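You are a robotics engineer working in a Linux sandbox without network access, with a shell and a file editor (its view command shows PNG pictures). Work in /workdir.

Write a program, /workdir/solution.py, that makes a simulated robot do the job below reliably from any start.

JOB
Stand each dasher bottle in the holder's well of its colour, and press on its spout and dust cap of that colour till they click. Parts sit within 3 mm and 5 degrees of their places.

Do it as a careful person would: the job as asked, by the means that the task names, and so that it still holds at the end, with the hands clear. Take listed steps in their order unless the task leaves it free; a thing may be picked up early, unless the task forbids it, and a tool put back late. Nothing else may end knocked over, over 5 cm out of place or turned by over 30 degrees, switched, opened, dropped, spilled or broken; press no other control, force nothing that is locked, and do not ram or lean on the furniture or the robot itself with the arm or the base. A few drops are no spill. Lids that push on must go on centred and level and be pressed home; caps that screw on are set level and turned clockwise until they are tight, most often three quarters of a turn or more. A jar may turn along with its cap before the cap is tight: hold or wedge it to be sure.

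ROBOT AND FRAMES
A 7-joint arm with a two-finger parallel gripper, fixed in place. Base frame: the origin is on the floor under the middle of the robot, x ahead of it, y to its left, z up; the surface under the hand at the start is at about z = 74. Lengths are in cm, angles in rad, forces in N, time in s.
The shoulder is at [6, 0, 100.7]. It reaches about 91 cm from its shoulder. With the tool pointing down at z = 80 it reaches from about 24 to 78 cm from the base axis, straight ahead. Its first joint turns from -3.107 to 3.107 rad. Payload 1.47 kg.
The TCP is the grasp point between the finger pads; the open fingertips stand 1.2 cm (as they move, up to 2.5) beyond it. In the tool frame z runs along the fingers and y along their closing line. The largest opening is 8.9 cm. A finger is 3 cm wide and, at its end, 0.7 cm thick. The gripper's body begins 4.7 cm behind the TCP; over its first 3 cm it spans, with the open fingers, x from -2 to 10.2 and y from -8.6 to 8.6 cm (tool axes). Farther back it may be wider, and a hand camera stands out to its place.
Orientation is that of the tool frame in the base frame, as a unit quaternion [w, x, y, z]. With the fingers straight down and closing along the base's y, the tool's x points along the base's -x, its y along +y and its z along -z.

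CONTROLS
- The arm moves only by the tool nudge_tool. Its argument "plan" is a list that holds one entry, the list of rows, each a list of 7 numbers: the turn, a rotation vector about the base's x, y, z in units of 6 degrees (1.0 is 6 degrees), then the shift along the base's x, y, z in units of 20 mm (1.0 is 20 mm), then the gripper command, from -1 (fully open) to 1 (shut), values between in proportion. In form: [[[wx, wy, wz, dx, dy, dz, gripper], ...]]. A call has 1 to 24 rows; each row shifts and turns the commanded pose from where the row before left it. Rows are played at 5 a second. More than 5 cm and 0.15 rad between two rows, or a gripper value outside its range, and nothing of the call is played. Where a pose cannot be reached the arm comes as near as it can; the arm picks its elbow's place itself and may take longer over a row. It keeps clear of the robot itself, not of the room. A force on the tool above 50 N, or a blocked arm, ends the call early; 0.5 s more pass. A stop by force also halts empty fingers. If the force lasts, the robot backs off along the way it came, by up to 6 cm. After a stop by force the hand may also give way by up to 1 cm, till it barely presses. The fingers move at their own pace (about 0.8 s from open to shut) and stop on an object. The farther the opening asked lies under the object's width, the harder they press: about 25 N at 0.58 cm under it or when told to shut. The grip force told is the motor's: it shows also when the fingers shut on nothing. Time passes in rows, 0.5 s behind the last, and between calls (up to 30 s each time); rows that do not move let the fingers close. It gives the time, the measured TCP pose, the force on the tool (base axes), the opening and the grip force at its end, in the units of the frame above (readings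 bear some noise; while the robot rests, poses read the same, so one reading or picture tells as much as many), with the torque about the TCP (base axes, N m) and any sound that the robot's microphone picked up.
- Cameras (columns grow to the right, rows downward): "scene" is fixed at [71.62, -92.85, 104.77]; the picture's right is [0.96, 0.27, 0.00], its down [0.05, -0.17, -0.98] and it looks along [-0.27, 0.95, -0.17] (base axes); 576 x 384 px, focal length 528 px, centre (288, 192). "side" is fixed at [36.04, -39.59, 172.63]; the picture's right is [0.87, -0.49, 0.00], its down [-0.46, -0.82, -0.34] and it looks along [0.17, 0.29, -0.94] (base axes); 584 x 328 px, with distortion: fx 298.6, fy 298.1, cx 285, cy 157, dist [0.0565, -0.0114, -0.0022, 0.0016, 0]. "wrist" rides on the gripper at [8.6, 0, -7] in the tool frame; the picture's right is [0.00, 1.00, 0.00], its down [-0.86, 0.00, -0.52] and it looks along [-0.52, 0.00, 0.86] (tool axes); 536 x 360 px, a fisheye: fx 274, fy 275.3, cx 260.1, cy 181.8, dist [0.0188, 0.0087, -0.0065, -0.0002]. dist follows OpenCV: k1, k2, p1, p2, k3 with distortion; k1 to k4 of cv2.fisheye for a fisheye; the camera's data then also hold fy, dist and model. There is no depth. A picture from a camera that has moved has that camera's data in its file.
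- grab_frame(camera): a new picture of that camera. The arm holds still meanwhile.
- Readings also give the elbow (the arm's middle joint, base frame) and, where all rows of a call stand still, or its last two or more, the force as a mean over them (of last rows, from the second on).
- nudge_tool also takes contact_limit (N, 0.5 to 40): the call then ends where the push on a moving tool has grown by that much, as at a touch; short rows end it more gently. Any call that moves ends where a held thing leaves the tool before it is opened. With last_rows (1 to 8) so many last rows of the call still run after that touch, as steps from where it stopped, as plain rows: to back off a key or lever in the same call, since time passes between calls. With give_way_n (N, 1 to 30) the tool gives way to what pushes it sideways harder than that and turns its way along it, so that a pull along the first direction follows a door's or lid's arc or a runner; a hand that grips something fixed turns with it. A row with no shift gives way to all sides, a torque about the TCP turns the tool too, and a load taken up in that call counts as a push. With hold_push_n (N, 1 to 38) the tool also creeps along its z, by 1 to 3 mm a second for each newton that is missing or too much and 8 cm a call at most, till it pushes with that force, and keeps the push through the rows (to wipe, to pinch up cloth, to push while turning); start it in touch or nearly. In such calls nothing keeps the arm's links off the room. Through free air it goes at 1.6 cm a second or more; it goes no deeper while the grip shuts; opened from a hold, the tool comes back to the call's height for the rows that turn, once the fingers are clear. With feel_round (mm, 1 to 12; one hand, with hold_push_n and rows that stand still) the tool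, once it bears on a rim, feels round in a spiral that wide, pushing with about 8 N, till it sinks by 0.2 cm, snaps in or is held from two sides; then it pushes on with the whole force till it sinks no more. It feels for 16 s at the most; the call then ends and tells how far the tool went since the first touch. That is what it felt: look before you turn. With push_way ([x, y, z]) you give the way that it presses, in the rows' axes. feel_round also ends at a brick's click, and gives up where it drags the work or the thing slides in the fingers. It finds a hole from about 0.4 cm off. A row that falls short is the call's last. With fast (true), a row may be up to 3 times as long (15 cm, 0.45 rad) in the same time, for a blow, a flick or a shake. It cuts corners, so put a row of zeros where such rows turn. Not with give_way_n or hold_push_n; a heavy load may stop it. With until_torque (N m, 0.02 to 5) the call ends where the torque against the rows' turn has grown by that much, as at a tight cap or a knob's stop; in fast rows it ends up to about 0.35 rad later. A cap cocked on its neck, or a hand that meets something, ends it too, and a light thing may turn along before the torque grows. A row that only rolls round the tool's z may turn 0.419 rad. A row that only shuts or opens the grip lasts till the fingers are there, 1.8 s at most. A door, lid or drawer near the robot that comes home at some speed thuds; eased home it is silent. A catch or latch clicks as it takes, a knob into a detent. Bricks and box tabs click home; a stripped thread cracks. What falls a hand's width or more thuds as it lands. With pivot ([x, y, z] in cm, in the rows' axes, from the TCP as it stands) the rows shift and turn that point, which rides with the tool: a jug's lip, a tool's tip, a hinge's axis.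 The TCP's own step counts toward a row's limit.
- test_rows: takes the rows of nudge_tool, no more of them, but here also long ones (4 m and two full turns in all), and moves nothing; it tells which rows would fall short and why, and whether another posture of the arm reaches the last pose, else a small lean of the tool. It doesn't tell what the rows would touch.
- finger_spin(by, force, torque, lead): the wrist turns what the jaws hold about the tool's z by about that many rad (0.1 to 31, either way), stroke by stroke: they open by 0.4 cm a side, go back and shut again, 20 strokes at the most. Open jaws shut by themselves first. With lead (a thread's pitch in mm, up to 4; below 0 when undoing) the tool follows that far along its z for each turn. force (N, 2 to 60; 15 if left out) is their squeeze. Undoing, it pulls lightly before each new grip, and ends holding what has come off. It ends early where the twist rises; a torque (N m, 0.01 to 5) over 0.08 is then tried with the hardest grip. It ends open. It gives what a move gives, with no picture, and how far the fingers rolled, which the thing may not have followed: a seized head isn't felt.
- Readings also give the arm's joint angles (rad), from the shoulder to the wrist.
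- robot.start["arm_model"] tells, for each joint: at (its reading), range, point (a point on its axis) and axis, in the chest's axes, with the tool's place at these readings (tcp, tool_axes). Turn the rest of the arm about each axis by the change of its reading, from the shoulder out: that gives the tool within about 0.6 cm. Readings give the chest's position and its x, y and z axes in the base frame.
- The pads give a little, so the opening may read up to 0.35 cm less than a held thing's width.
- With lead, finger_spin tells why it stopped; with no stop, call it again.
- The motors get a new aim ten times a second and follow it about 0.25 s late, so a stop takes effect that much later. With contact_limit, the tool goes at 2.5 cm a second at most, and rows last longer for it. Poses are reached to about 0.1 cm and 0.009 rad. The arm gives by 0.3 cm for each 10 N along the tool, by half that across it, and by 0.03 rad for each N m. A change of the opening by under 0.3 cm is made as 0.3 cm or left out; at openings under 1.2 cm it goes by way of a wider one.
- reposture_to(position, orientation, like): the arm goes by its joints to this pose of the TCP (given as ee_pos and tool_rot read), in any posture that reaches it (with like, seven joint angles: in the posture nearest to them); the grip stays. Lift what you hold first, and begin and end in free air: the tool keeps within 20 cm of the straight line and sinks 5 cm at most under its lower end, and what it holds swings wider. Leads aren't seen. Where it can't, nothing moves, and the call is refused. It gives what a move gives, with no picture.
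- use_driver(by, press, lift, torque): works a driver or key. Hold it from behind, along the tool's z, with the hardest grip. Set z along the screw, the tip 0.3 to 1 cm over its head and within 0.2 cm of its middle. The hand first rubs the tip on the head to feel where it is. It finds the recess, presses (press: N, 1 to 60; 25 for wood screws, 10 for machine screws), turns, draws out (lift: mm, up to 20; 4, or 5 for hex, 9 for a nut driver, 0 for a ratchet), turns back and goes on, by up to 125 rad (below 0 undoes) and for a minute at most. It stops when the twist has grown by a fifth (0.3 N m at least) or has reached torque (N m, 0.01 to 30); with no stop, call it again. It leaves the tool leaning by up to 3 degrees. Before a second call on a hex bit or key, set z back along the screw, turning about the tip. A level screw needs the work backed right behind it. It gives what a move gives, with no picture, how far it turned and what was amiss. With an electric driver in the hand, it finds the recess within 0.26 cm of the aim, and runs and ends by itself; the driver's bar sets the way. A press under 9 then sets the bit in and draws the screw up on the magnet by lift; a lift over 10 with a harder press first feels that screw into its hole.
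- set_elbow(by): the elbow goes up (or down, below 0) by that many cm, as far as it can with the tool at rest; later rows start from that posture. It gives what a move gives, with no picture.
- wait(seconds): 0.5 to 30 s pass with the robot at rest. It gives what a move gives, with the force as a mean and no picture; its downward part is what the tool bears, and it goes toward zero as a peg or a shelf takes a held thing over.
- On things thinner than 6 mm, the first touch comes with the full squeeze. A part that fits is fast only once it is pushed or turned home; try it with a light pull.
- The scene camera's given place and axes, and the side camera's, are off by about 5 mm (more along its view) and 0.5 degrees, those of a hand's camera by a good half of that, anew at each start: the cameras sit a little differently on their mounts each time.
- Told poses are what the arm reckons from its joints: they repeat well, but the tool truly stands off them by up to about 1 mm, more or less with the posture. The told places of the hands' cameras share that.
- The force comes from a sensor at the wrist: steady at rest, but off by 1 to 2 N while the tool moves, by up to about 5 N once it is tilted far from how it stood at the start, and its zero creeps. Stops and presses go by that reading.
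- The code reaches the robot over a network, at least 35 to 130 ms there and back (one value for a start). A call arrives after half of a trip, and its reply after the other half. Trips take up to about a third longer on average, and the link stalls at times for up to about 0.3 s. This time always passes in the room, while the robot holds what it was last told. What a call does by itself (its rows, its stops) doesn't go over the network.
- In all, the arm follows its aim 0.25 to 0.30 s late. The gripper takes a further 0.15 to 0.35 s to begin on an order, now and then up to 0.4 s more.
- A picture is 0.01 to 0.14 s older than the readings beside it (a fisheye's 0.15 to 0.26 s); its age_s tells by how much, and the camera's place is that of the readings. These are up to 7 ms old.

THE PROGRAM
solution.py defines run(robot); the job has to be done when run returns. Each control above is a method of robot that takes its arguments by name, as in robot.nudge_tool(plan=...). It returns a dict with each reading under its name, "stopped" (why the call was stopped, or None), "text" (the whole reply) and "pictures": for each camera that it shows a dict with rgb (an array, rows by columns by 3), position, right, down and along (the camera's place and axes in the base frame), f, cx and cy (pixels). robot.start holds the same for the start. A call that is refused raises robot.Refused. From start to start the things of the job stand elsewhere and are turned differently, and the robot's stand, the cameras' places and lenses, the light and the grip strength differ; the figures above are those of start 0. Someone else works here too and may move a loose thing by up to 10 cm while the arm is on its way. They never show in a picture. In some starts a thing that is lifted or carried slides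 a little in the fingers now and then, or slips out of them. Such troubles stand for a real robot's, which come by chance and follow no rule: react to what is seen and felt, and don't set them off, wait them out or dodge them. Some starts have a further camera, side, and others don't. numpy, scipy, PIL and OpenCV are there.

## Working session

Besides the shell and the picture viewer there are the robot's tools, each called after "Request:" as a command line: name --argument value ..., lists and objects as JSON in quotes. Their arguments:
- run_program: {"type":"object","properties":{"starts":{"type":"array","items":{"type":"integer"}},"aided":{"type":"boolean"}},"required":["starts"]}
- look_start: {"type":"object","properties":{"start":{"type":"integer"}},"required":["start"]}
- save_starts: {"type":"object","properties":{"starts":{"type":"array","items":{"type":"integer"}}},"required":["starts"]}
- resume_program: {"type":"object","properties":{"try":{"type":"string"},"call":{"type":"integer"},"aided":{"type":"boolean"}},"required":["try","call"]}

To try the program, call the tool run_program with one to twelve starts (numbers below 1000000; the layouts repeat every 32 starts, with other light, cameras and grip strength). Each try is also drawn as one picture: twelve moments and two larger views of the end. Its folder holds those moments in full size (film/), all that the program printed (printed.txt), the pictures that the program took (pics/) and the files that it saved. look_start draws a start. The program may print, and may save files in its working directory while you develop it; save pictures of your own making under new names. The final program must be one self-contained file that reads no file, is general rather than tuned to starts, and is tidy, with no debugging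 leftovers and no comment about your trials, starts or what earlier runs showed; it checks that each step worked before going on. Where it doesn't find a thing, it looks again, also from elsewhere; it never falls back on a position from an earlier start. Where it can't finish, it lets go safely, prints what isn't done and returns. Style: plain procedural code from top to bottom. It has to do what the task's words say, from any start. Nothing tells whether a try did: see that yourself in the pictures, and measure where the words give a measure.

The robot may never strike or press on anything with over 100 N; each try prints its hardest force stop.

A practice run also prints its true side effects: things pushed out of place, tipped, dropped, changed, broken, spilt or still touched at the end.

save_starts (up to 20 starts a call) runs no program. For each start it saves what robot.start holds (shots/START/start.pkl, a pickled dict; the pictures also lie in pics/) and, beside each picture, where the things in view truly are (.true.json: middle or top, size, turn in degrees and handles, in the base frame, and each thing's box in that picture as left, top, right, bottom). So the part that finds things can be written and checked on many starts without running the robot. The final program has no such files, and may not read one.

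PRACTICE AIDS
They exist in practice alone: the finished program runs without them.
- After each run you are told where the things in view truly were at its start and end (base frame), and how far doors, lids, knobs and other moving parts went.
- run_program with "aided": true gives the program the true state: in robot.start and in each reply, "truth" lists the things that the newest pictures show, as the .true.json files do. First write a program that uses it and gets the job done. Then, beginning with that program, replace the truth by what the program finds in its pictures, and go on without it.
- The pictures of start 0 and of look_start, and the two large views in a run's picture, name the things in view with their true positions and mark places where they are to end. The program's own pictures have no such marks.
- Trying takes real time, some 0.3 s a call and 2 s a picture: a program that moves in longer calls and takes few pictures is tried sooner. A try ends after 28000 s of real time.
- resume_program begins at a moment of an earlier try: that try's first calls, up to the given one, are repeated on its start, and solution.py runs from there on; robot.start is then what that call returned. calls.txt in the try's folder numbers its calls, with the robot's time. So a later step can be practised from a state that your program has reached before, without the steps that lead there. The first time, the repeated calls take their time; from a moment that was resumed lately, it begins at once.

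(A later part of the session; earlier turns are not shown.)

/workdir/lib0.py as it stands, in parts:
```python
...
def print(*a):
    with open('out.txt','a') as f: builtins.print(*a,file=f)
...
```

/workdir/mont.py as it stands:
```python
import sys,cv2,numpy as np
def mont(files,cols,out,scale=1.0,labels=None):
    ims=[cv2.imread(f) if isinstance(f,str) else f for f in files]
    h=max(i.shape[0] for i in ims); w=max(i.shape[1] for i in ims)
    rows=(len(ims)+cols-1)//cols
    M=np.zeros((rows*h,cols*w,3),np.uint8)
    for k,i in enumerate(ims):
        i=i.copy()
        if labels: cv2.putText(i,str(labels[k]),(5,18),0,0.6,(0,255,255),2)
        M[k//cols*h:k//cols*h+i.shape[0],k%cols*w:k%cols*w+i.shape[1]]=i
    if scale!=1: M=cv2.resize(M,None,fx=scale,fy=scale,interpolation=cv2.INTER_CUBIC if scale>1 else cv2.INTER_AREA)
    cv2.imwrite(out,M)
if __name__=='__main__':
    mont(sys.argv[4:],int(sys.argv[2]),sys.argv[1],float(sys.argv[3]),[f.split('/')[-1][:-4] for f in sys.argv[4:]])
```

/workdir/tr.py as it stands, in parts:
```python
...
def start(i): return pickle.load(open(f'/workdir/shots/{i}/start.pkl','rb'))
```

View /workdir/v/np_a.png

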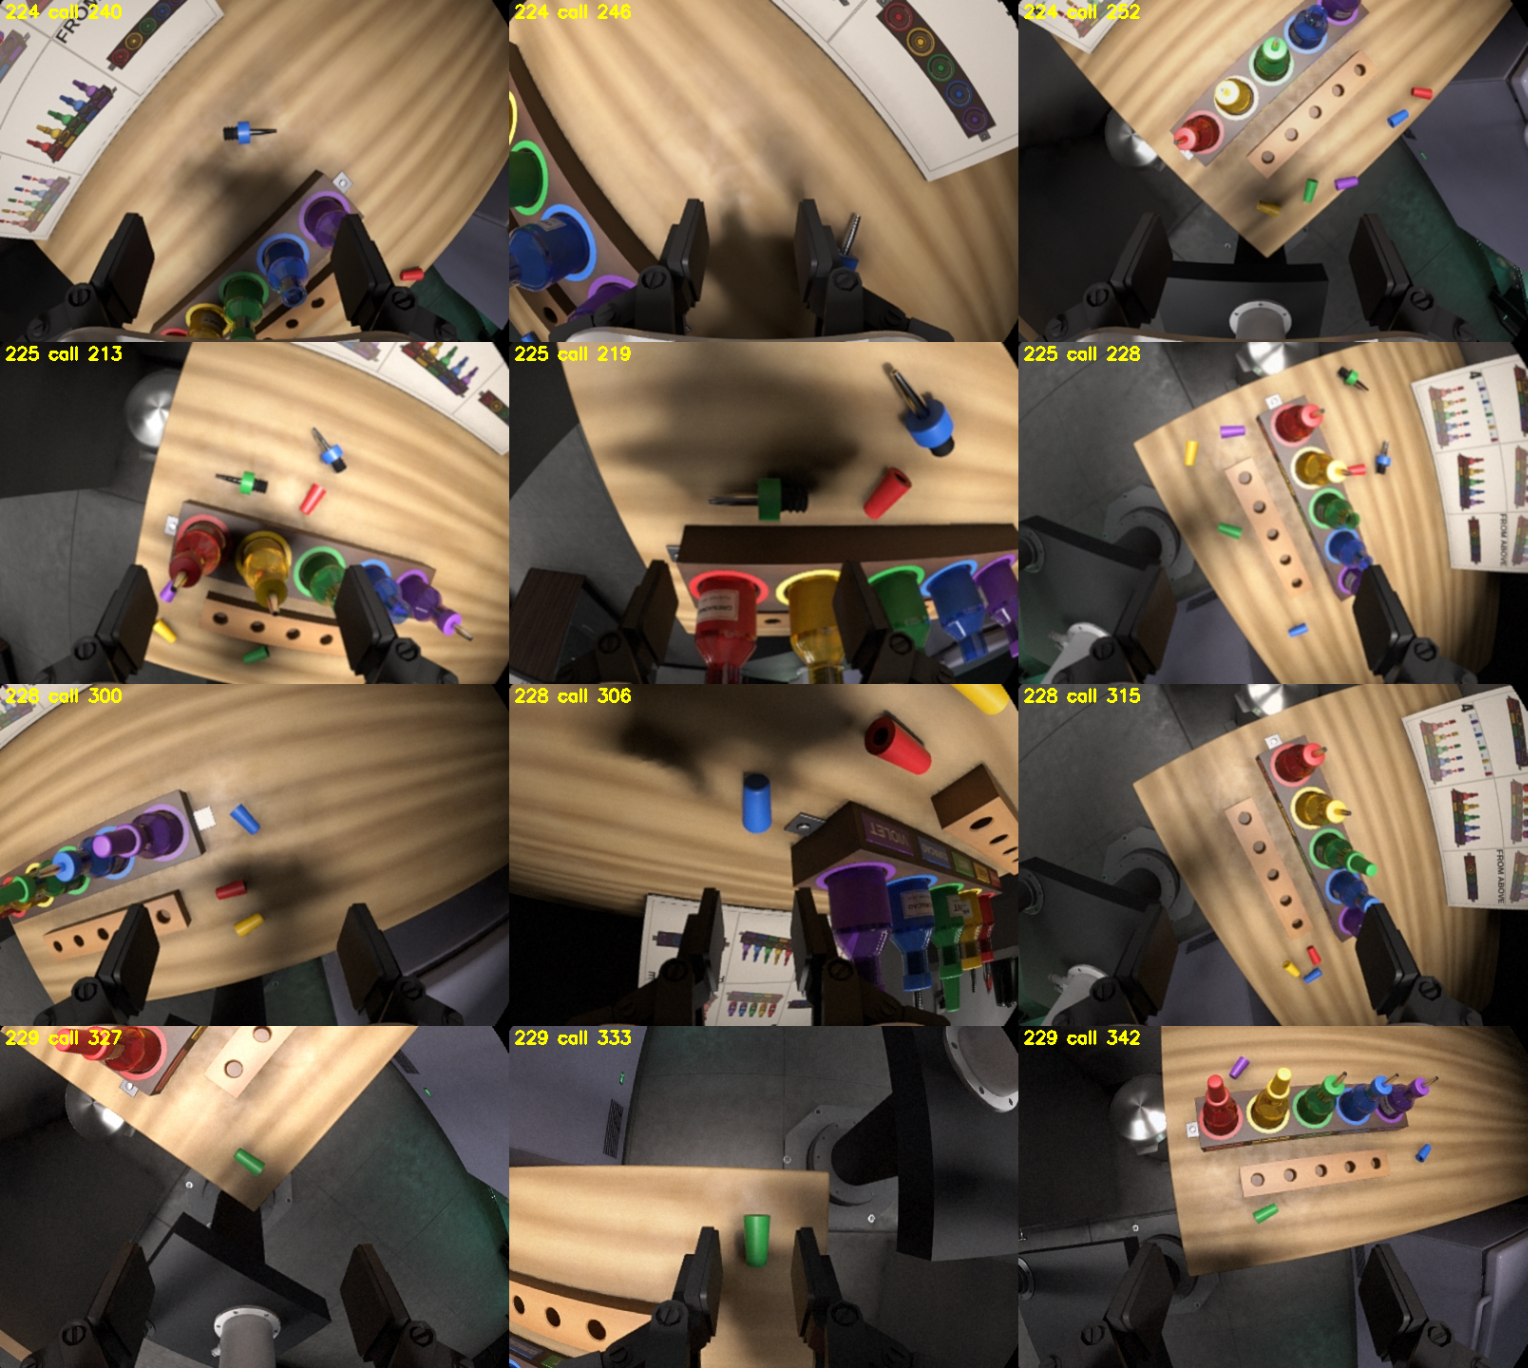

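View /workdir/v/np_b.png

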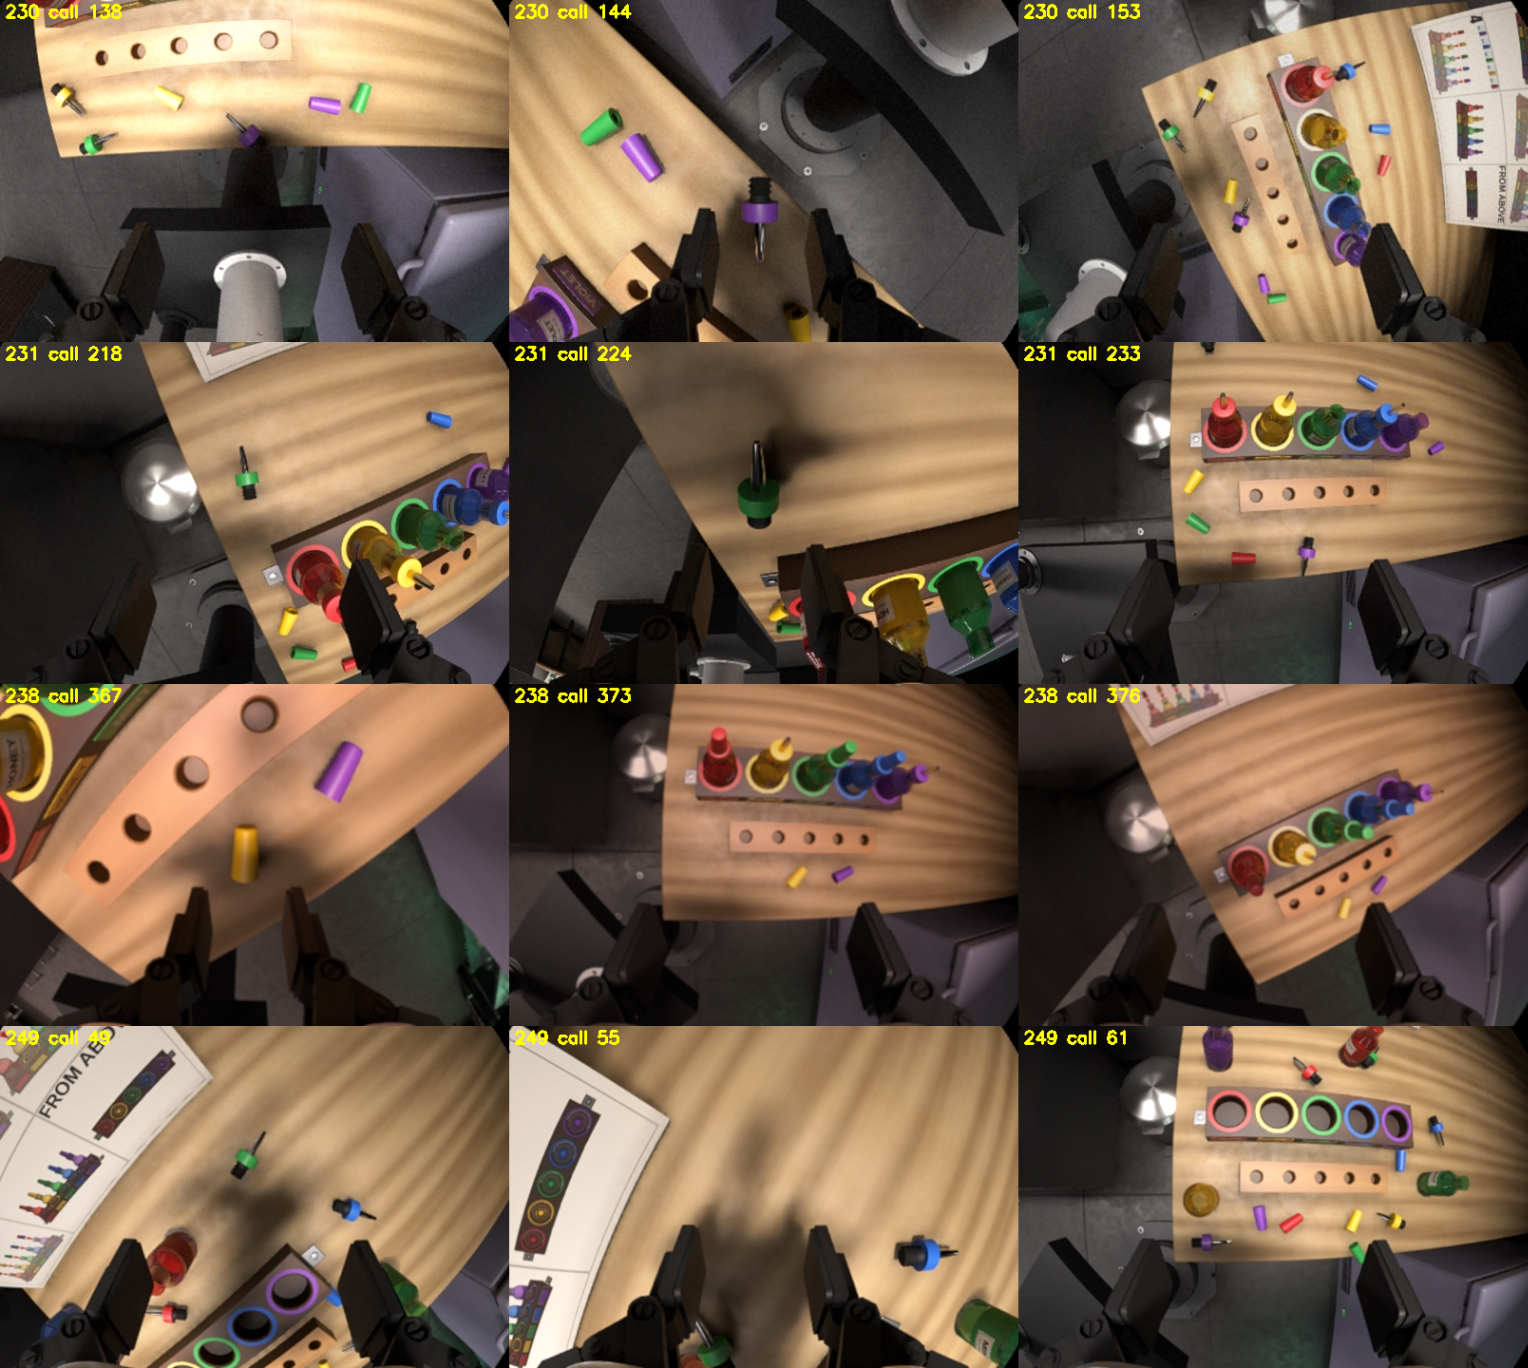

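Request:
run_program --starts '[264,265,266,267,268,269,272,273,274,275,276,277]'

```text
start 264: the program ran to its end; ended at 928 s after 481 calls; force stops 0; side effects: none; picture: runs/034_start264/film.png
truly, at the start (base frame, cm): red dasher bottle middle [47.4, 50.6, 79.2], turned -32.0 degrees; yellow dasher bottle middle [28.3, 49.8, 79.2], turned 92.0 degrees; green dasher bottle middle [55.6, 48.2, 79.2], turned -125.0 degrees; blue dasher bottle middle [35.1, 47.3, 79.2], turned -62.0 degrees; purple dasher bottle middle [71.4, 38.1, 79.2], turned -43.0 degrees; red spout middle [27.0, 26.2, 75.3], turned -83.0 degrees; red dust cap middle [50.3, 20.5, 74.8], turned 109.0 degrees; yellow spout middle [57.4, 37.1, 78.1], turned 155.0 degrees; yellow dust cap middle [25.4, 43.6, 74.8], turned -69.0 degrees; green spout middle [36.8, 19.9, 75.3], turned -99.0 degrees; green dust cap middle [63.6, 23.2, 74.8], turned 59.0 degrees; blue spout middle [71.7, 28.8, 75.3], turned -22.0 degrees; blue dust cap middle [60.1, 31.3, 74.8], turned -108.0 degrees; purple spout middle [30.1, 36.5, 78.1], turned 59.0 degrees; purple dust cap middle [30.3, 20.3, 74.8], turned -13.0 degrees; spout block middle [43.5, 27.7, 75.3], turned 0.0 degrees
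truly, at the end (base frame, cm): red dasher bottle middle [29.8, 37.1, 80.2], turned -35.0 degrees; yellow dasher bottle middle [36.6, 37.0, 80.2], turned 64.0 degrees; green dasher bottle middle [43.5, 37.1, 80.2], turned -125.0 degrees; blue dasher bottle middle [50.3, 37.0, 80.2], turned -77.0 degrees; purple dasher bottle middle [57.2, 37.0, 80.2], turned -41.0 degrees; red spout middle [29.8, 37.1, 86.9], turned 115.0 degrees; red dust cap middle [29.8, 37.1, 88.6], turned 168.0 degrees; yellow spout middle [36.6, 37.0, 86.9], turned 156.0 degrees; yellow dust cap middle [36.6, 37.0, 88.6], turned 122.0 degrees; green spout middle [43.5, 37.1, 86.9], turned 97.0 degrees; green dust cap middle [43.5, 37.1, 88.6], turned 128.0 degrees; blue spout middle [50.3, 37.0, 86.9], turned -144.0 degrees; blue dust cap middle [50.3, 37.0, 88.6], turned -37.0 degrees; purple spout middle [57.2, 37.0, 86.9], turned 106.0 degrees; purple dust cap middle [57.2, 37.0, 88.6], turned -53.0 degrees; spout block middle [43.5, 27.7, 75.3], turned 0.0 degrees
The red dust cap slipped out of the fingers.
All bottles stand in their wells with spouts and dust caps on.

start 265: the program ran to its end; ended at 705 s after 372 calls; force stops 0; side effects: none; picture: runs/034_start265/film.png
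truly, at the start (base frame, cm): red dasher bottle middle [69.0, -14.4, 79.2], turned 110.0 degrees; yellow dasher bottle middle [47.2, 26.5, 79.2], turned -122.0 degrees; green dasher bottle middle [58.9, -17.5, 79.2], turned -68.0 degrees; blue dasher bottle middle [25.8, 4.0, 79.2], turned -12.0 degrees; purple dasher bottle middle [73.0, -4.4, 79.2], turned 177.0 degrees; red spout middle [57.5, 6.9, 75.3], turned -92.0 degrees; red dust cap middle [36.5, -12.2, 74.8], turned -97.0 degrees; yellow spout middle [50.3, -25.3, 75.3], turned -150.0 degrees; yellow dust cap middle [54.5, 22.1, 74.8], turned -150.0 degrees; green spout middle [45.5, 19.4, 75.3], turned 48.0 degrees; green dust cap middle [55.8, -22.6, 74.8], turned 147.0 degrees; blue spout middle [60.6, 18.2, 75.3], turned 110.0 degrees; blue dust cap middle [70.4, 9.2, 74.8], turned -103.0 degrees; purple spout middle [65.9, 2.0, 75.3], turned 127.0 degrees; purple dust cap middle [51.4, 15.9, 74.8], turned -29.0 degrees; spout block middle [43.3, -4.1, 75.3], turned -45.0 degrees
truly, at the end (base frame, cm): red dasher bottle middle [40.3, 12.1, 80.2], turned 140.0 degrees; yellow dasher bottle middle [45.1, 7.3, 80.2], turned -137.0 degrees; green dasher bottle middle [49.9, 2.6, 80.2], turned -54.0 degrees; blue dasher bottle middle [54.7, -2.4, 80.2], turned -28.0 degrees; purple dasher bottle middle [59.5, -7.2, 80.2], turned 176.0 degrees; red spout middle [40.3, 12.1, 86.9], turned 3.0 degrees; red dust cap middle [40.3, 12.1, 88.6], turned 43.0 degrees; yellow spout middle [45.1, 7.3, 86.9], turned 36.0 degrees; yellow dust cap middle [45.1, 7.3, 88.6], turned 49.0 degrees; green spout middle [49.9, 2.6, 86.9], turned 36.0 degrees; green dust cap middle [49.9, 2.6, 88.6], turned 46.0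 degrees; blue spout middle [54.7, -2.4, 86.9], turned 33.0 degrees; blue dust cap middle [54.7, -2.4, 88.6], turned 81.0 degrees; purple spout middle [59.5, -7.2, 86.9], turned -81.0 degrees; purple dust cap middle [59.5, -7.2, 88.6], turned 44.0 degrees; spout block middle [43.3, -4.1, 75.3], turned -45.0 degrees
All bottles stand in their wells with spouts and dust caps on.

start 266: the program ran to its end; ended at 815 s after 415 calls; force stops 0; side effects: none; picture: runs/034_start266/film.png
truly, at the start (base frame, cm): red dasher bottle middle [42.6, 54.9, 79.2], turned -148.0 degrees; yellow dasher bottle middle [53.5, 45.5, 79.2], turned 173.0 degrees; green dasher bottle middle [50.8, 36.2, 79.2], turned -110.0 degrees; blue dasher bottle middle [47.5, 49.1, 79.2], turned -135.0 degrees; purple dasher bottle middle [61.0, 36.6, 79.2], turned -132.0 degrees; red spout middle [32.5, 54.5, 75.3], turned 135.0 degrees; red dust cap middle [56.8, 31.0, 74.8], turned -37.0 degrees; yellow spout middle [52.8, 6.8, 75.3], turned -113.0 degrees; yellow dust cap middle [45.1, 39.9, 74.8], turned -51.0 degrees; green spout middle [49.4, 24.8, 78.1], turned 23.0 degrees; green dust cap middle [62.8, 25.0, 74.8], turned 119.0 degrees; blue spout middle [17.0, 26.4, 75.3], turned -180.0 degrees; blue dust cap middle [25.1, 21.7, 74.8], turned -163.0 degrees; purple spout middle [36.8, 12.4, 75.3], turned 126.0 degrees; purple dust cap middle [58.3, 17.8, 74.8], turned 172.0 degrees; spout block middle [32.7, 27.7, 75.3], turned -45.0 degrees
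truly, at the end (base frame, cm): red dasher bottle middle [29.5, 43.9, 80.2], turned -148.0 degrees; yellow dasher bottle middle [34.3, 39.2, 80.2], turned -172.0 degrees; green dasher bottle middle [39.2, 34.3, 80.2], turned -93.0 degrees; blue dasher bottle middle [44.1, 29.5, 80.2], turned -135.0 degrees; purple dasher bottle middle [48.9, 24.7, 80.2], turned -146.0 degrees; red spout middle [29.5, 43.9, 86.9], turned 111.0 degrees; red dust cap middle [29.5, 43.9, 88.6], turned 138.0 degrees; yellow spout middle [34.3, 39.2, 86.9], turned 115.0 degrees; yellow dust cap middle [34.3, 39.2, 88.6], turned 38.0 degrees; green spout middle [39.2, 34.3, 86.9], turned 48.0 degrees; green dust cap middle [39.2, 34.3, 88.6], turned -5.0 degrees; blue spout middle [44.1, 29.5, 86.9], turned -93.0 degrees; blue dust cap middle [44.1, 29.5, 88.6], turned -142.0 degrees; purple spout middle [48.9, 24.7, 86.9], turned -83.0 degrees; purple dust cap middle [48.9, 24.7, 88.6], turned -41.0 degrees; spout block middle [32.7, 27.7, 75.3], turned -45.0 degrees
All bottles stand in their wells with spouts and dust caps on.

start 267: the program ran to its end; ended at 972 s after 495 calls; force stops 0; side effects: none; picture: runs/034_start267/film.png
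truly, at the start (base frame, cm): red dasher bottle middle [72.6, 12.6, 79.2], turned 63.0 degrees; yellow dasher bottle middle [57.0, 32.8, 79.2], turned 134.0 degrees; green dasher bottle middle [54.1, 42.3, 79.2], turned -173.0 degrees; blue dasher bottle middle [47.8, 52.1, 79.2], turned -138.0 degrees; purple dasher bottle middle [42.8, 45.4, 79.2], turned 40.0 degrees; red spout middle [29.6, 18.1, 75.3], turned -101.0 degrees; red dust cap middle [54.1, 8.0, 74.8], turned 128.0 degrees; yellow spout middle [53.7, -1.1, 75.3], turned 20.0 degrees; yellow dust cap middle [36.6, 43.5, 74.8], turned 168.0 degrees; green spout middle [24.0, 30.1, 75.3], turned 133.0 degrees; green dust cap middle [39.5, 11.8, 74.8], turned 76.0 degrees; blue spout middle [61.1, 38.9, 75.3], turned 168.0 degrees; blue dust cap middle [55.1, 26.2, 74.8], turned 40.0 degrees; purple spout middle [47.0, 2.9, 75.3], turned 172.0 degrees; purple dust cap middle [30.0, 35.0, 74.8], turned -118.0 degrees; spout block middle [39.7, 20.7, 75.3], turned -45.0 degrees
truly, at the end (base frame, cm): red dasher bottle middle [36.6, 36.9, 80.2], turned 93.0 degrees; yellow dasher bottle middle [41.6, 32.1, 80.2], turned 149.0 degrees; green dasher bottle middle [46.4, 27.2, 80.2], turned 172.0 degrees; blue dasher bottle middle [51.1, 22.4, 80.2], turned -168.0 degrees; purple dasher bottle middle [55.8, 17.7, 80.2], turned 11.0 degrees; red spout middle [36.6, 36.9, 86.9], turned 96.0 degrees; red dust cap middle [36.6, 36.9, 88.6], turned 129.0 degrees; yellow spout middle [41.6, 32.1, 86.9], turned 97.0 degrees; yellow dust cap middle [41.6, 32.1, 88.6], turned -97.0 degrees; green spout middle [46.4, 27.2, 86.9], turned -6.0 degrees; green dust cap middle [46.4, 27.2, 88.6], turned -120.0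 degrees; blue spout middle [51.1, 22.4, 86.9], turned -128.0 degrees; blue dust cap middle [51.1, 22.4, 88.6], turned -109.0 degrees; purple spout middle [55.8, 17.7, 86.9], turned -171.0 degrees; purple dust cap middle [55.8, 17.7, 88.6], turned -66.0 degrees; spout block middle [39.7, 20.7, 75.3], turned -45.0 degrees
All bottles stand in their wells with spouts and dust caps on.

start 268: the program ran to its end; ended at 886 s after 445 calls; force stops 0; side effects: none; picture: runs/034_start268/film.png
truly, at the start (base frame, cm): red dasher bottle middle [48.9, 62.5, 79.2], turned 105.0 degrees; yellow dasher bottle middle [11.1, 65.7, 79.2], turned 92.0 degrees; green dasher bottle middle [31.0, 59.8, 79.2], turned -156.0 degrees; blue dasher bottle middle [20.9, 59.8, 79.2], turned 169.0 degrees; purple dasher bottle middle [12.0, 55.3, 79.2], turned 16.0 degrees; red spout middle [22.4, 52.3, 75.3], turned 67.0 degrees; red dust cap middle [32.0, 31.7, 74.8], turned 179.0 degrees; yellow spout middle [40.4, 60.5, 75.3], turned 24.0 degrees; yellow dust cap middle [17.5, 27.5, 74.8], turned -141.0 degrees; green spout middle [49.3, 51.7, 75.3], turned 0.0 degrees; green dust cap middle [51.1, 55.6, 74.8], turned 2.0 degrees; blue spout middle [24.8, 29.6, 75.3], turned -140.0 degrees; blue dust cap middle [41.5, 31.1, 74.8], turned 18.0 degrees; purple spout middle [42.8, 40.5, 75.3], turned -139.0 degrees; purple dust cap middle [11.1, 33.6, 74.8], turned 59.0 degrees; spout block middle [28.5, 37.7, 75.3], turned 0.0 degrees
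truly, at the end (base frame, cm): red dasher bottle middle [15.0, 47.1, 80.2], turned -139.0 degrees; yellow dasher bottle middle [21.6, 47.0, 80.2], turned 77.0 degrees; green dasher bottle middle [28.5, 47.0, 80.2], turned -155.0 degrees; blue dasher bottle middle [35.3, 46.9, 80.2], turned 153.0 degrees; purple dasher bottle middle [42.1, 47.0, 80.2], turned -14.0 degrees; red spout middle [15.0, 47.1, 86.9], turned 123.0 degrees; red dust cap middle [15.0, 47.1, 88.6], turned 121.0 degrees; yellow spout middle [21.6, 47.0, 86.9], turned 112.0 degrees; yellow dust cap middle [21.6, 47.0, 88.6], turned -83.0 degrees; green spout middle [28.5, 47.0, 86.9], turned 26.0 degrees; green dust cap middle [28.5, 47.0, 88.6], turned -82.0 degrees; blue spout middle [35.3, 46.9, 86.9], turned -126.0 degrees; blue dust cap middle [35.3, 46.9, 88.6], turned -108.0 degrees; purple spout middle [42.1, 47.0, 86.9], turned -40.0 degrees; purple dust cap middle [42.1, 47.0, 88.6], turned -32.0 degrees; spout block middle [28.5, 37.7, 75.3], turned 0.0 degrees
All bottles stand in their wells with spouts and dust caps on.

start 269: the program ran to its end; ended at 781 s after 412 calls; force stops 0; side effects: none; picture: runs/034_start269/film.png
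truly, at the start (base frame, cm): red dasher bottle middle [72.1, 11.1, 79.2], turned -92.0 degrees; yellow dasher bottle middle [40.4, 13.4, 79.2], turned -136.0 degrees; green dasher bottle middle [83.1, -2.5, 79.2], turned -83.0 degrees; blue dasher bottle middle [62.9, 13.5, 79.2], turned -163.0 degrees; purple dasher bottle middle [70.5, 0.2, 79.2], turned -43.0 degrees; red spout middle [57.1, -24.0, 75.3], turned -155.0 degrees; red dust cap middle [36.0, -3.3, 74.8], turned 17.0 degrees; yellow spout middle [67.9, -21.9, 75.3], turned -80.0 degrees; yellow dust cap middle [40.1, -8.3, 74.8], turned -53.0 degrees; green spout middle [49.5, -15.1, 75.3], turned 144.0 degrees; green dust cap middle [72.5, -7.9, 74.8], turned -125.0 degrees; blue spout middle [64.7, 24.5, 75.3], turned 35.0 degrees; blue dust cap middle [60.1, -16.9, 74.8], turned -76.0 degrees; purple spout middle [79.6, 7.2, 75.3], turned 13.0 degrees; purple dust cap middle [34.2, 5.3, 74.8], turned 159.0 degrees; spout block middle [50.3, -4.1, 75.3], turned -45.0 degrees
truly, at the end (base frame, cm): red dasher bottle middle [47.2, 12.1, 80.2], turned -92.0 degrees; yellow dasher bottle middle [52.1, 7.3, 80.2], turned -150.0 degrees; green dasher bottle middle [56.9, 2.4, 80.2], turned -82.0 degrees; blue dasher bottle middle [61.8, -2.4, 80.2], turned -178.0 degrees; purple dasher bottle middle [66.6, -7.1, 80.2], turned -43.0 degrees; red spout middle [47.2, 12.1, 86.9], turned 53.0 degrees; red dust cap middle [47.2, 12.1, 88.6], turned 84.0 degrees; yellow spout middle [52.1, 7.3, 86.9], turned 31.0 degrees; yellow dust cap middle [52.1, 7.3, 88.6], turned 73.0 degrees; green spout middle [56.9, 2.4, 86.9], turned 69.0 degrees; green dust cap middle [56.9, 2.4, 88.6], turned 96.0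 degrees; blue spout middle [61.8, -2.4, 86.9], turned -132.0 degrees; blue dust cap middle [61.8, -2.4, 88.6], turned 59.0 degrees; purple spout middle [66.6, -7.1, 86.9], turned -99.0 degrees; purple dust cap middle [66.6, -7.1, 88.6], turned -114.0 degrees; spout block middle [50.3, -4.1, 75.3], turned -45.0 degrees
All bottles stand in their wells with spouts and dust caps on.

start 272: the program ran to its end; ended at 882 s after 477 calls; force stops 0; side effects: none; picture: runs/034_start272/film.png
truly, at the start (base frame, cm): red dasher bottle middle [62.2, -27.5, 79.2], turned -39.0 degrees; yellow dasher bottle middle [34.1, 5.0, 79.2], turned -70.0 degrees; green dasher bottle middle [56.0, 18.3, 79.2], turned 110.0 degrees; blue dasher bottle middle [71.4, 2.6, 79.2], turned -97.0 degrees; purple dasher bottle middle [79.9, -17.6, 79.2], turned 146.0 degrees; red spout middle [38.3, 12.5, 75.3], turned 129.0 degrees; red dust cap middle [48.1, -19.5, 74.8], turned 23.0 degrees; yellow spout middle [69.7, -21.5, 75.3], turned 97.0 degrees; yellow dust cap middle [57.6, -19.0, 74.8], turned -96.0 degrees; green spout middle [57.3, 5.0, 75.3], turned -179.0 degrees; green dust cap middle [55.3, -24.1, 74.8], turned 146.0 degrees; blue spout middle [79.5, -3.0, 75.3], turned 2.0 degrees; blue dust cap middle [45.4, -15.6, 74.8], turned 23.0 degrees; purple spout middle [63.5, 11.0, 75.3], turned -167.0 degrees; purple dust cap middle [35.2, -7.6, 74.8], turned -85.0 degrees; dasher bottle leaflet middle [82.2, 17.3, 87.3], turned -46.0 degrees
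truly, at the end (base frame, cm): red dasher bottle middle [43.7, 8.7, 80.2], turned 6.0 degrees; yellow dasher bottle middle [48.6, 3.8, 80.2], turned -70.0 degrees; green dasher bottle middle [53.3, -1.0, 80.2], turned 96.0 degrees; blue dasher bottle middle [58.2, -5.9, 80.2], turned -111.0 degrees; purple dasher bottle middle [63.1, -10.7, 80.2], turned 130.0 degrees; red spout middle [43.7, 8.7, 86.9], turned -42.0 degrees; red dust cap middle [43.7, 8.7, 88.6], turned 30.0 degrees; yellow spout middle [48.6, 3.8, 86.9], turned 105.0 degrees; yellow dust cap middle [48.6, 3.8, 88.6], turned 43.0 degrees; green spout middle [53.3, -1.0, 86.9], turned -81.0 degrees; green dust cap middle [53.3, -1.0, 88.6], turned 62.0 degrees; blue spout middle [58.2, -5.9, 86.9], turned 75.0 degrees; blue dust cap middle [58.2, -5.9, 88.6], turned -98.0 degrees; purple spout middle [63.1, -10.7, 86.9], turned 172.0 degrees; purple dust cap middle [63.1, -10.7, 88.6], turned 68.0 degrees; spout block middle [46.8, -7.6, 75.3], turned -45.0 degrees
The yellow spout was not picked up.
All bottles stand in their wells with spouts and dust caps on.

start 273: the program ran to its end; ended at 864 s after 434 calls; force stops 0; side effects: none; picture: runs/034_start273/film.png
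truly, at the start (base frame, cm): red dasher bottle middle [65.6, 43.6, 79.2], turned -112.0 degrees; yellow dasher bottle middle [41.1, 68.7, 79.2], turned -31.0 degrees; green dasher bottle middle [50.4, 26.2, 79.2], turned -126.0 degrees; blue dasher bottle middle [50.7, 50.8, 79.2], turned 154.0 degrees; purple dasher bottle middle [56.8, 54.9, 79.2], turned -113.0 degrees; red spout middle [34.4, 54.0, 78.1], turned 35.0 degrees; red dust cap middle [35.7, 30.2, 74.8], turned 177.0 degrees; yellow spout middle [22.0, 36.8, 75.3], turned 170.0 degrees; yellow dust cap middle [32.6, 67.2, 74.8], turned 173.0 degrees; green spout middle [43.1, 54.4, 75.3], turned 109.0 degrees; green dust cap middle [28.3, 34.0, 74.8], turned -141.0 degrees; blue spout middle [54.9, 33.4, 75.3], turned -86.0 degrees; blue dust cap middle [16.9, 46.7, 74.8], turned 155.0 degrees; purple spout middle [25.2, 63.4, 75.3], turned 89.0 degrees; purple dust cap middle [42.7, 27.5, 74.8], turned -61.0 degrees
truly, at the end (base frame, cm): red dasher bottle middle [29.6, 58.1, 80.2], turned -82.0 degrees; yellow dasher bottle middle [34.4, 53.2, 80.2], turned -31.0 degrees; green dasher bottle middle [39.1, 48.5, 80.2], turned -96.0 degrees; blue dasher bottle middle [44.0, 43.6, 80.2], turned 153.0 degrees; purple dasher bottle middle [48.7, 38.9, 80.2], turned -129.0 degrees; red spout middle [29.6, 58.1, 86.9], turned -7.0 degrees; red dust cap middle [29.6, 58.1, 88.6], turned -83.0 degrees; yellow spout middle [34.4, 53.2, 86.9], turned -158.0 degrees; yellow dust cap middle [34.4, 53.2, 88.6], turned -172.0 degrees; green spout middle [39.1, 48.5, 86.9], turned -111.0 degrees; green dust cap middle [39.1, 48.5, 88.6], turned -138.0 degrees; blue spout middle [44.0, 43.6, 86.9],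 turned -124.0 degrees; blue dust cap middle [44.0, 43.6, 88.6], turned -106.0 degrees; purple spout middle [48.7, 38.9, 86.9], turned 179.0 degrees; purple dust cap middle [48.7, 38.9, 88.6], turned -143.0 degrees; spout block middle [32.7, 41.9, 75.3], turned -45.0 degrees
All bottles stand in their wells with spouts and dust caps on.

start 274: the program ran to its end; ended at 848 s after 464 calls; force stops 0; side effects: dasher purple spout on the floor; picture: runs/034_start274/film.png
truly, at the start (base frame, cm): red dasher bottle middle [55.2, 51.2, 79.2], turned -27.0 degrees; yellow dasher bottle middle [47.4, 45.8, 79.2], turned -152.0 degrees; green dasher bottle middle [56.5, 38.3, 79.2], turned 30.0 degrees; blue dasher bottle middle [44.7, 38.6, 79.2], turned 77.0 degrees; purple dasher bottle middle [70.7, 40.2, 79.2], turned 44.0 degrees; red spout middle [56.7, 16.7, 75.3], turned 167.0 degrees; red dust cap middle [65.6, 20.3, 74.8], turned 7.0 degrees; yellow spout middle [36.1, 47.0, 75.3], turned 69.0 degrees; yellow dust cap middle [49.9, 17.6, 74.8], turned -31.0 degrees; green spout middle [39.9, 11.6, 75.3], turned -149.0 degrees; green dust cap middle [27.5, 19.9, 74.8], turned 106.0 degrees; blue spout middle [29.6, 27.7, 75.3], turned -25.0 degrees; blue dust cap middle [30.5, 15.4, 74.8], turned 50.0 degrees; purple spout middle [67.1, 14.3, 75.3], turned -157.0 degrees; purple dust cap middle [55.4, 12.4, 74.8], turned 123.0 degrees
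truly, at the end (base frame, cm): red dasher bottle middle [34.9, 32.0, 80.2], turned 4.0 degrees; yellow dasher bottle middle [41.6, 32.0, 80.2], turned -166.0 degrees; green dasher bottle middle [48.6, 32.0, 80.2], turned 33.0 degrees; blue dasher bottle middle [55.2, 31.9, 80.2], turned 62.0 degrees; purple dasher bottle middle [62.1, 32.0, 80.2], turned 44.0 degrees; red spout middle [34.9, 32.0, 86.9], turned 84.0 degrees; red dust cap middle [34.9, 32.0, 88.6], turned 114.0 degrees; yellow spout middle [41.6, 32.0, 86.9], turned 69.0 degrees; yellow dust cap middle [41.6, 32.0, 88.6], turned 109.0 degrees; green spout middle [48.6, 32.0, 86.9], turned 115.0 degrees; green dust cap middle [48.6, 32.0, 88.6], turned -41.0 degrees; blue spout middle [55.2, 31.9, 86.9], turned -159.0 degrees; blue dust cap middle [55.2, 31.9, 88.6], turned 139.0 degrees; purple spout middle [78.2, 17.2, 1.3], turned 169.0 degrees; purple dust cap middle [55.4, 12.4, 74.8], turned 123.0 degrees; spout block middle [48.5, 22.7, 75.3], turned 0.0 degrees
The purple spout was not picked up.
Not done: purple spout, purple dust cap

start 275: the program ran to its end; ended at 826 s after 425 calls; force stops 0; side effects: none; picture: runs/034_start275/film.png
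truly, at the start (base frame, cm): red dasher bottle middle [53.1, 56.0, 79.2], turned 94.0 degrees; yellow dasher bottle middle [27.9, 54.5, 79.2], turned 179.0 degrees; green dasher bottle middle [38.5, 55.3, 79.2], turned -125.0 degrees; blue dasher bottle middle [42.0, 20.1, 79.2], turned 169.0 degrees; purple dasher bottle middle [63.6, 54.5, 79.2], turned -146.0 degrees; red spout middle [51.4, 42.4, 75.3], turned 118.0 degrees; red dust cap middle [32.7, 19.0, 74.8], turned 3.0 degrees; yellow spout middle [68.4, 39.3, 75.3], turned -40.0 degrees; yellow dust cap middle [26.4, 22.5, 74.8], turned 10.0 degrees; green spout middle [21.5, 36.0, 75.3], turned -148.0 degrees; green dust cap middle [42.3, 49.2, 74.8], turned -17.0 degrees; blue spout middle [31.7, 45.7, 75.3], turned 67.0 degrees; blue dust cap middle [59.2, 18.4, 74.8], turned 160.0 degrees; purple spout middle [48.5, 20.8, 75.3], turned -170.0 degrees; purple dust cap middle [26.2, 27.8, 74.8], turned 178.0 degrees; spout block middle [43.5, 27.7, 75.3], turned 0.0 degrees
truly, at the end (base frame, cm): red dasher bottle middle [30.0, 37.0, 80.2], turned 125.0 degrees; yellow dasher bottle middle [36.8, 37.0, 80.2], turned 150.0 degrees; green dasher bottle middle [43.6, 37.1, 80.2], turned -141.0 degrees; blue dasher bottle middle [50.4, 37.0, 80.2], turned -176.0 degrees; purple dasher bottle middle [57.1, 37.1, 80.2], turned -145.0 degrees; red spout middle [30.0, 37.0, 86.9], turned 98.0 degrees; red dust cap middle [30.0, 37.0, 88.6], turned 107.0 degrees; yellow spout middle [36.8, 37.0, 86.9], turned 117.0 degrees; yellow dust cap middle [36.8, 37.0, 88.6], turned 85.0 degrees; green spout middle [43.6, 37.1, 86.9], turned -55.0 degrees; green dust cap middle [43.6, 37.1, 88.6], turned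 106.0 degrees; blue spout middle [50.4, 37.0, 86.9], turned -84.0 degrees; blue dust cap middle [50.4, 37.0, 88.6], turned -58.0 degrees; purple spout middle [57.1, 37.1, 86.9], turned -138.0 degrees; purple dust cap middle [57.1, 37.1, 88.6], turned -37.0 degrees; spout block middle [43.5, 27.7, 75.3], turned 0.0 degrees
All bottles stand in their wells with spouts and dust caps on.

start 276: the program ran to its end; ended at 967 s after 478 calls; force stops 0; side effects: none; picture: runs/034_start276/film.png
truly, at the start (base frame, cm): red dasher bottle middle [58.3, 26.3, 79.2], turned 31.0 degrees; yellow dasher bottle middle [51.0, 29.8, 79.2], turned 104.0 degrees; green dasher bottle middle [63.8, 20.3, 79.2], turned 81.0 degrees; blue dasher bottle middle [45.8, -9.1, 79.2], turned 155.0 degrees; purple dasher bottle middle [73.2, -4.0, 79.2], turned -36.0 degrees; red spout middle [63.4, -3.7, 78.1], turned 178.0 degrees; red dust cap middle [37.0, 0.5, 74.8], turned -60.0 degrees; yellow spout middle [53.1, 14.4, 75.3], turned -154.0 degrees; yellow dust cap middle [63.1, 10.9, 74.8], turned 72.0 degrees; green spout middle [36.2, 11.9, 75.3], turned 137.0 degrees; green dust cap middle [71.9, 12.2, 74.8], turned -44.0 degrees; blue spout middle [67.7, -16.1, 75.3], turned 162.0 degrees; blue dust cap middle [40.8, -4.4, 74.8], turned -10.0 degrees; purple spout middle [31.3, 5.9, 75.3], turned -133.0 degrees; purple dust cap middle [34.4, 15.3, 74.8], turned 152.0 degrees; spout block middle [46.8, -0.6, 75.3], turned -45.0 degrees
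truly, at the end (base frame, cm): red dasher bottle middle [43.8, 15.6, 80.2], turned 31.0 degrees; yellow dasher bottle middle [48.5, 10.8, 80.2], turned 92.0 degrees; green dasher bottle middle [53.4, 5.9, 80.2], turned 63.0 degrees; blue dasher bottle middle [58.2, 1.1, 80.2], turned 170.0 degrees; purple dasher bottle middle [63.1, -3.6, 80.2], turned -36.0 degrees; red spout middle [43.8, 15.6, 86.9], turned -167.0 degrees; red dust cap middle [43.8, 15.6, 88.6], turned 84.0 degrees; yellow spout middle [48.5, 10.8, 86.9], turned 39.0 degrees; yellow dust cap middle [48.5, 10.8, 88.6], turned 75.0 degrees; green spout middle [53.4, 5.9, 86.9], turned 68.0 degrees; green dust cap middle [53.4, 5.9, 88.6], turned 83.0 degrees; blue spout middle [58.2, 1.1, 86.9], turned -68.0 degrees; blue dust cap middle [58.2, 1.1, 88.6], turned -40.0 degrees; purple spout middle [63.1, -3.6, 86.9], turned -65.0 degrees; purple dust cap middle [63.1, -3.6, 88.6], turned 100.0 degrees; spout block middle [46.8, -0.6, 75.3], turned -45.0 degrees
The blue dust cap slipped out of the fingers.
All bottles stand in their wells with spouts and dust caps on.

start 277: the program ran to its end; ended at 820 s after 407 calls; force stops 0; side effects: none; picture: runs/034_start277/film.png
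truly, at the start (base frame, cm): red dasher bottle middle [60.0, 5.1, 79.2], turned -35.0 degrees; yellow dasher bottle middle [34.4, 10.7, 79.2], turned -171.0 degrees; green dasher bottle middle [75.8, 2.8, 79.2], turned -26.0 degrees; blue dasher bottle middle [53.7, 13.7, 79.2], turned -55.0 degrees; purple dasher bottle middle [73.8, -12.6, 79.2], turned 162.0 degrees; red spout middle [67.1, -6.6, 75.3], turned 32.0 degrees; red dust cap middle [31.8, -3.7, 74.8], turned 52.0 degrees; yellow spout middle [68.8, -25.7, 75.3], turned -64.0 degrees; yellow dust cap middle [46.0, -20.2, 74.8], turned -33.0 degrees; green spout middle [48.1, 19.3, 75.3], turned -111.0 degrees; green dust cap middle [64.7, 0.3, 74.8], turned -163.0 degrees; blue spout middle [66.8, 10.0, 75.3], turned -103.0 degrees; blue dust cap middle [59.2, -28.5, 74.8], turned 154.0 degrees; purple spout middle [81.7, -5.9, 75.3], turned 5.0 degrees; purple dust cap middle [54.0, -23.5, 74.8], turned 52.0 degrees; spout block middle [46.8, -7.6, 75.3], turned -45.0 degrees
truly, at the end (base frame, cm): red dasher bottle middle [43.7, 8.6, 80.2], turned -20.0 degrees; yellow dasher bottle middle [48.6, 3.7, 80.2], turned 174.0 degrees; green dasher bottle middle [53.4, -1.1, 80.2], turned -26.0 degrees; blue dasher bottle middle [58.2, -5.8, 80.2], turned -85.0 degrees; purple dasher bottle middle [63.1, -10.7, 80.2], turned 162.0 degrees; red spout middle [43.7, 8.6, 86.9], turned 38.0 degrees; red dust cap middle [43.7, 8.6, 88.6], turned 11.0 degrees; yellow spout middle [48.6, 3.7, 86.9], turned -52.0 degrees; yellow dust cap middle [48.6, 3.7, 88.6], turned 55.0 degrees; green spout middle [53.4, -1.1, 86.9], turned 52.0 degrees; green dust cap middle [53.4, -1.1, 88.6], turned 84.0 degrees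; blue spout middle [58.2, -5.8, 86.9], turned 69.0 degrees; blue dust cap middle [58.2, -5.8, 88.6], turned 68.0 degrees; purple spout middle [63.1, -10.7, 86.9], turned -98.0 degrees; purple dust cap middle [63.1, -10.7, 88.6], turned -111.0 degrees; spout block middle [46.8, -7.6, 75.3], turned -45.0 degrees
All bottles stand in their wells with spouts and dust caps on.
```

```bash
cd /workdir && cat > ev.py <<'E'
import glob,sys,re
from mont import mont
d=sys.argv[1]
L=[l.split() for l in open(f'{d}/calls.txt')]
s=''.join({'nudge_tool':'n','reposture_to':'r','wait':'w','grab_frame':'G'}.get(l[3],'?') for l in L)
g=[int(l[0]) for l in L if l[3]=='grab_frame']
pics=sorted(p for p in glob.glob(f'{d}/pics/*_wrist.png') if not p.endswith('000_wrist.png'))
if len(sys.argv)==2:
    for k in re.finditer(r'(n{0,2}rn?wG){4,}',s):
        print('survey at call',k.start()+1,'t',L[k.start()][1],s[max(0,k.start()-30):k.start()],'|',k.group(0))
else:
    a,b=int(sys.argv[2]),int(sys.argv[3])
    idx=[k for k,x in enumerate(g) if a<=x<=b]
    print([(g[k],pics[k][-13:]) for k in idx])
    mont([pics[k] for k in idx],3,'v/ev.png',0.95,[f'call {g[k]}' for k in idx])
E
python3 ev.py runs/034_start274
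```

```text
survey at call 1 t 1.4  | nrwGrwGrwGrwGrwGrwGrwGrwGrwGrwG
survey at call 186 t 360.6 GnrnnwGnnnnnnnnnnrnwGnrnnwGnnn | nnrnwGrwGrwGrwGrwGrwGrwGrwGrwGrwGrwGrwGrwGrwGrwGrwG
survey at call 416 t 784.7 nnnnnnnnrnwGnrnnwGnnnnnnnnnnnn | nnrnwGrwGrwGrwGrwGrwGrwGrwGrwGrwGrwGrwGrwGrwGrwG
```

View /workdir/runs/034_start274/film.png

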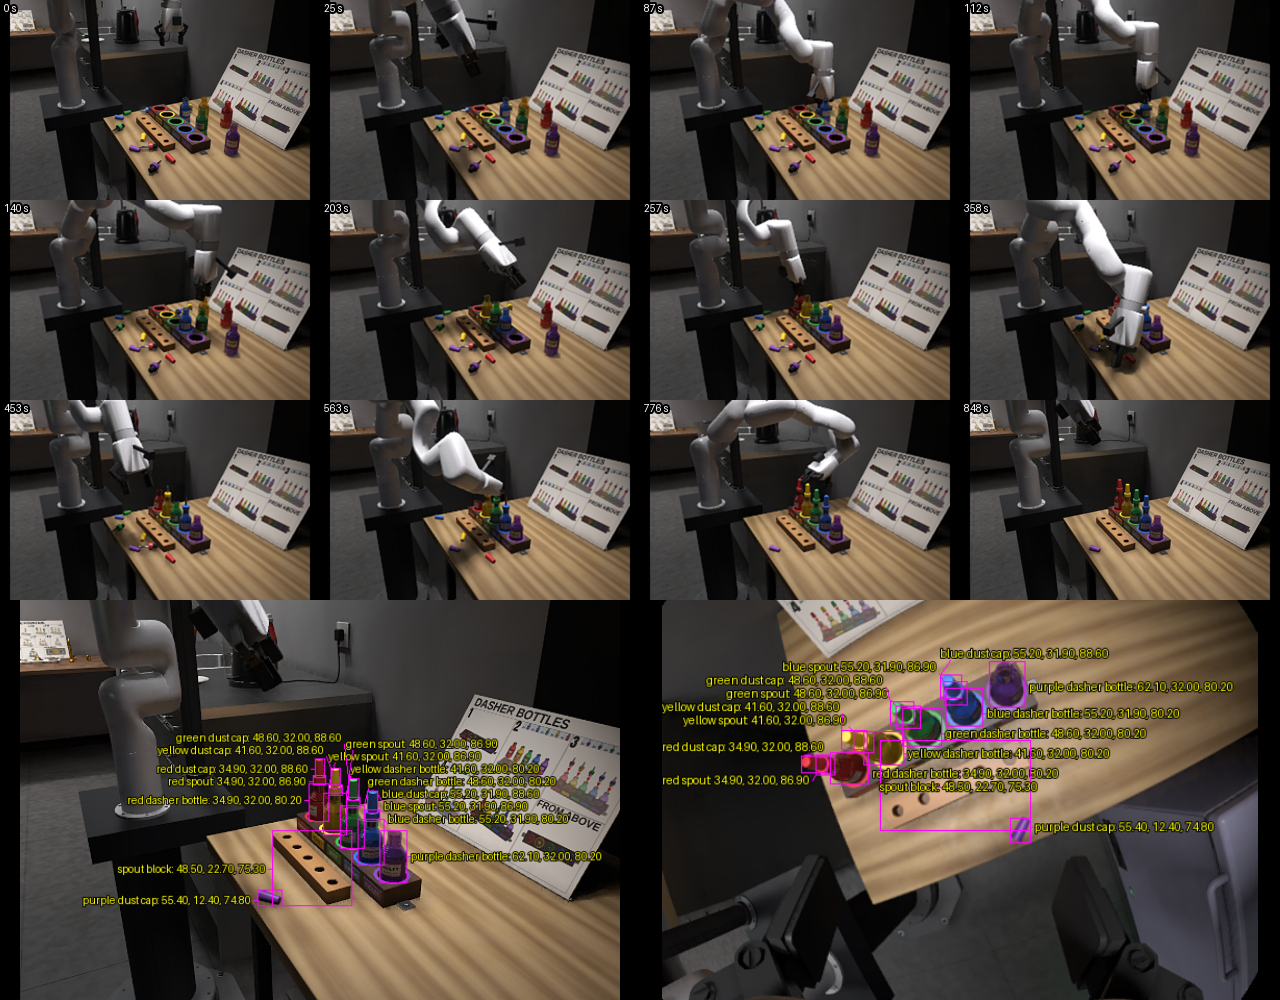

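```bash
cd /workdir && python3 ev.py runs/034_start274 170 206; sed -n 170,192p runs/034_start274/calls.txt; ls runs/034_start274/film; cat lg.sh; cat tr.py | head -40
```

```text
[(176, '209_wrist.png'), (182, '215_wrist.png'), (191, '225_wrist.png'), (194, '228_wrist.png'), (197, '231_wrist.png'), (200, '235_wrist.png'), (203, '238_wrist.png'), (206, '241_wrist.png')]
170 333.9 s nudge_tool
171 335.9 s nudge_tool
172 338.5 s nudge_tool
173 341.1 s reposture_to
174 342.7 s nudge_tool
175 343.8 s wait
176 343.9 s grab_frame
177 345.7 s nudge_tool
178 348.5 s reposture_to
179 349.4 s nudge_tool
180 351.6 s nudge_tool
181 352.8 s wait
182 352.8 s grab_frame
183 356.0 s nudge_tool
184 357.6 s nudge_tool
185 359.2 s nudge_tool
186 360.6 s nudge_tool
187 361.9 s nudge_tool
188 366.1 s reposture_to
189 367.7 s nudge_tool
190 368.8 s wait
191 368.9 s grab_frame
192 371.2 s reposture_to
00_0s.png
01_25s.png
02_87s.png
03_112s.png
04_140s.png
05_203s.png
06_257s.png
07_358s.png
08_453s.png
09_563s.png
10_776s.png
11_848s.png
# lg.sh RUNDIR LEVELS
grep -E "^[$2]" runs/$1/out.txt | cut -c2-${3:-230}
import json,pickle
def truth(i):
    th={}
    for c in ['scene','wrist','side']:
        try:
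            for t in json.load(open(f'/workdir/shots/{i}/pics/000_{c}.true.json'))['things']: th[t['name']]=t
        except Exception as e: pass
    return th
def start(i): return pickle.load(open(f'/workdir/shots/{i}/start.pkl','rb'))
```

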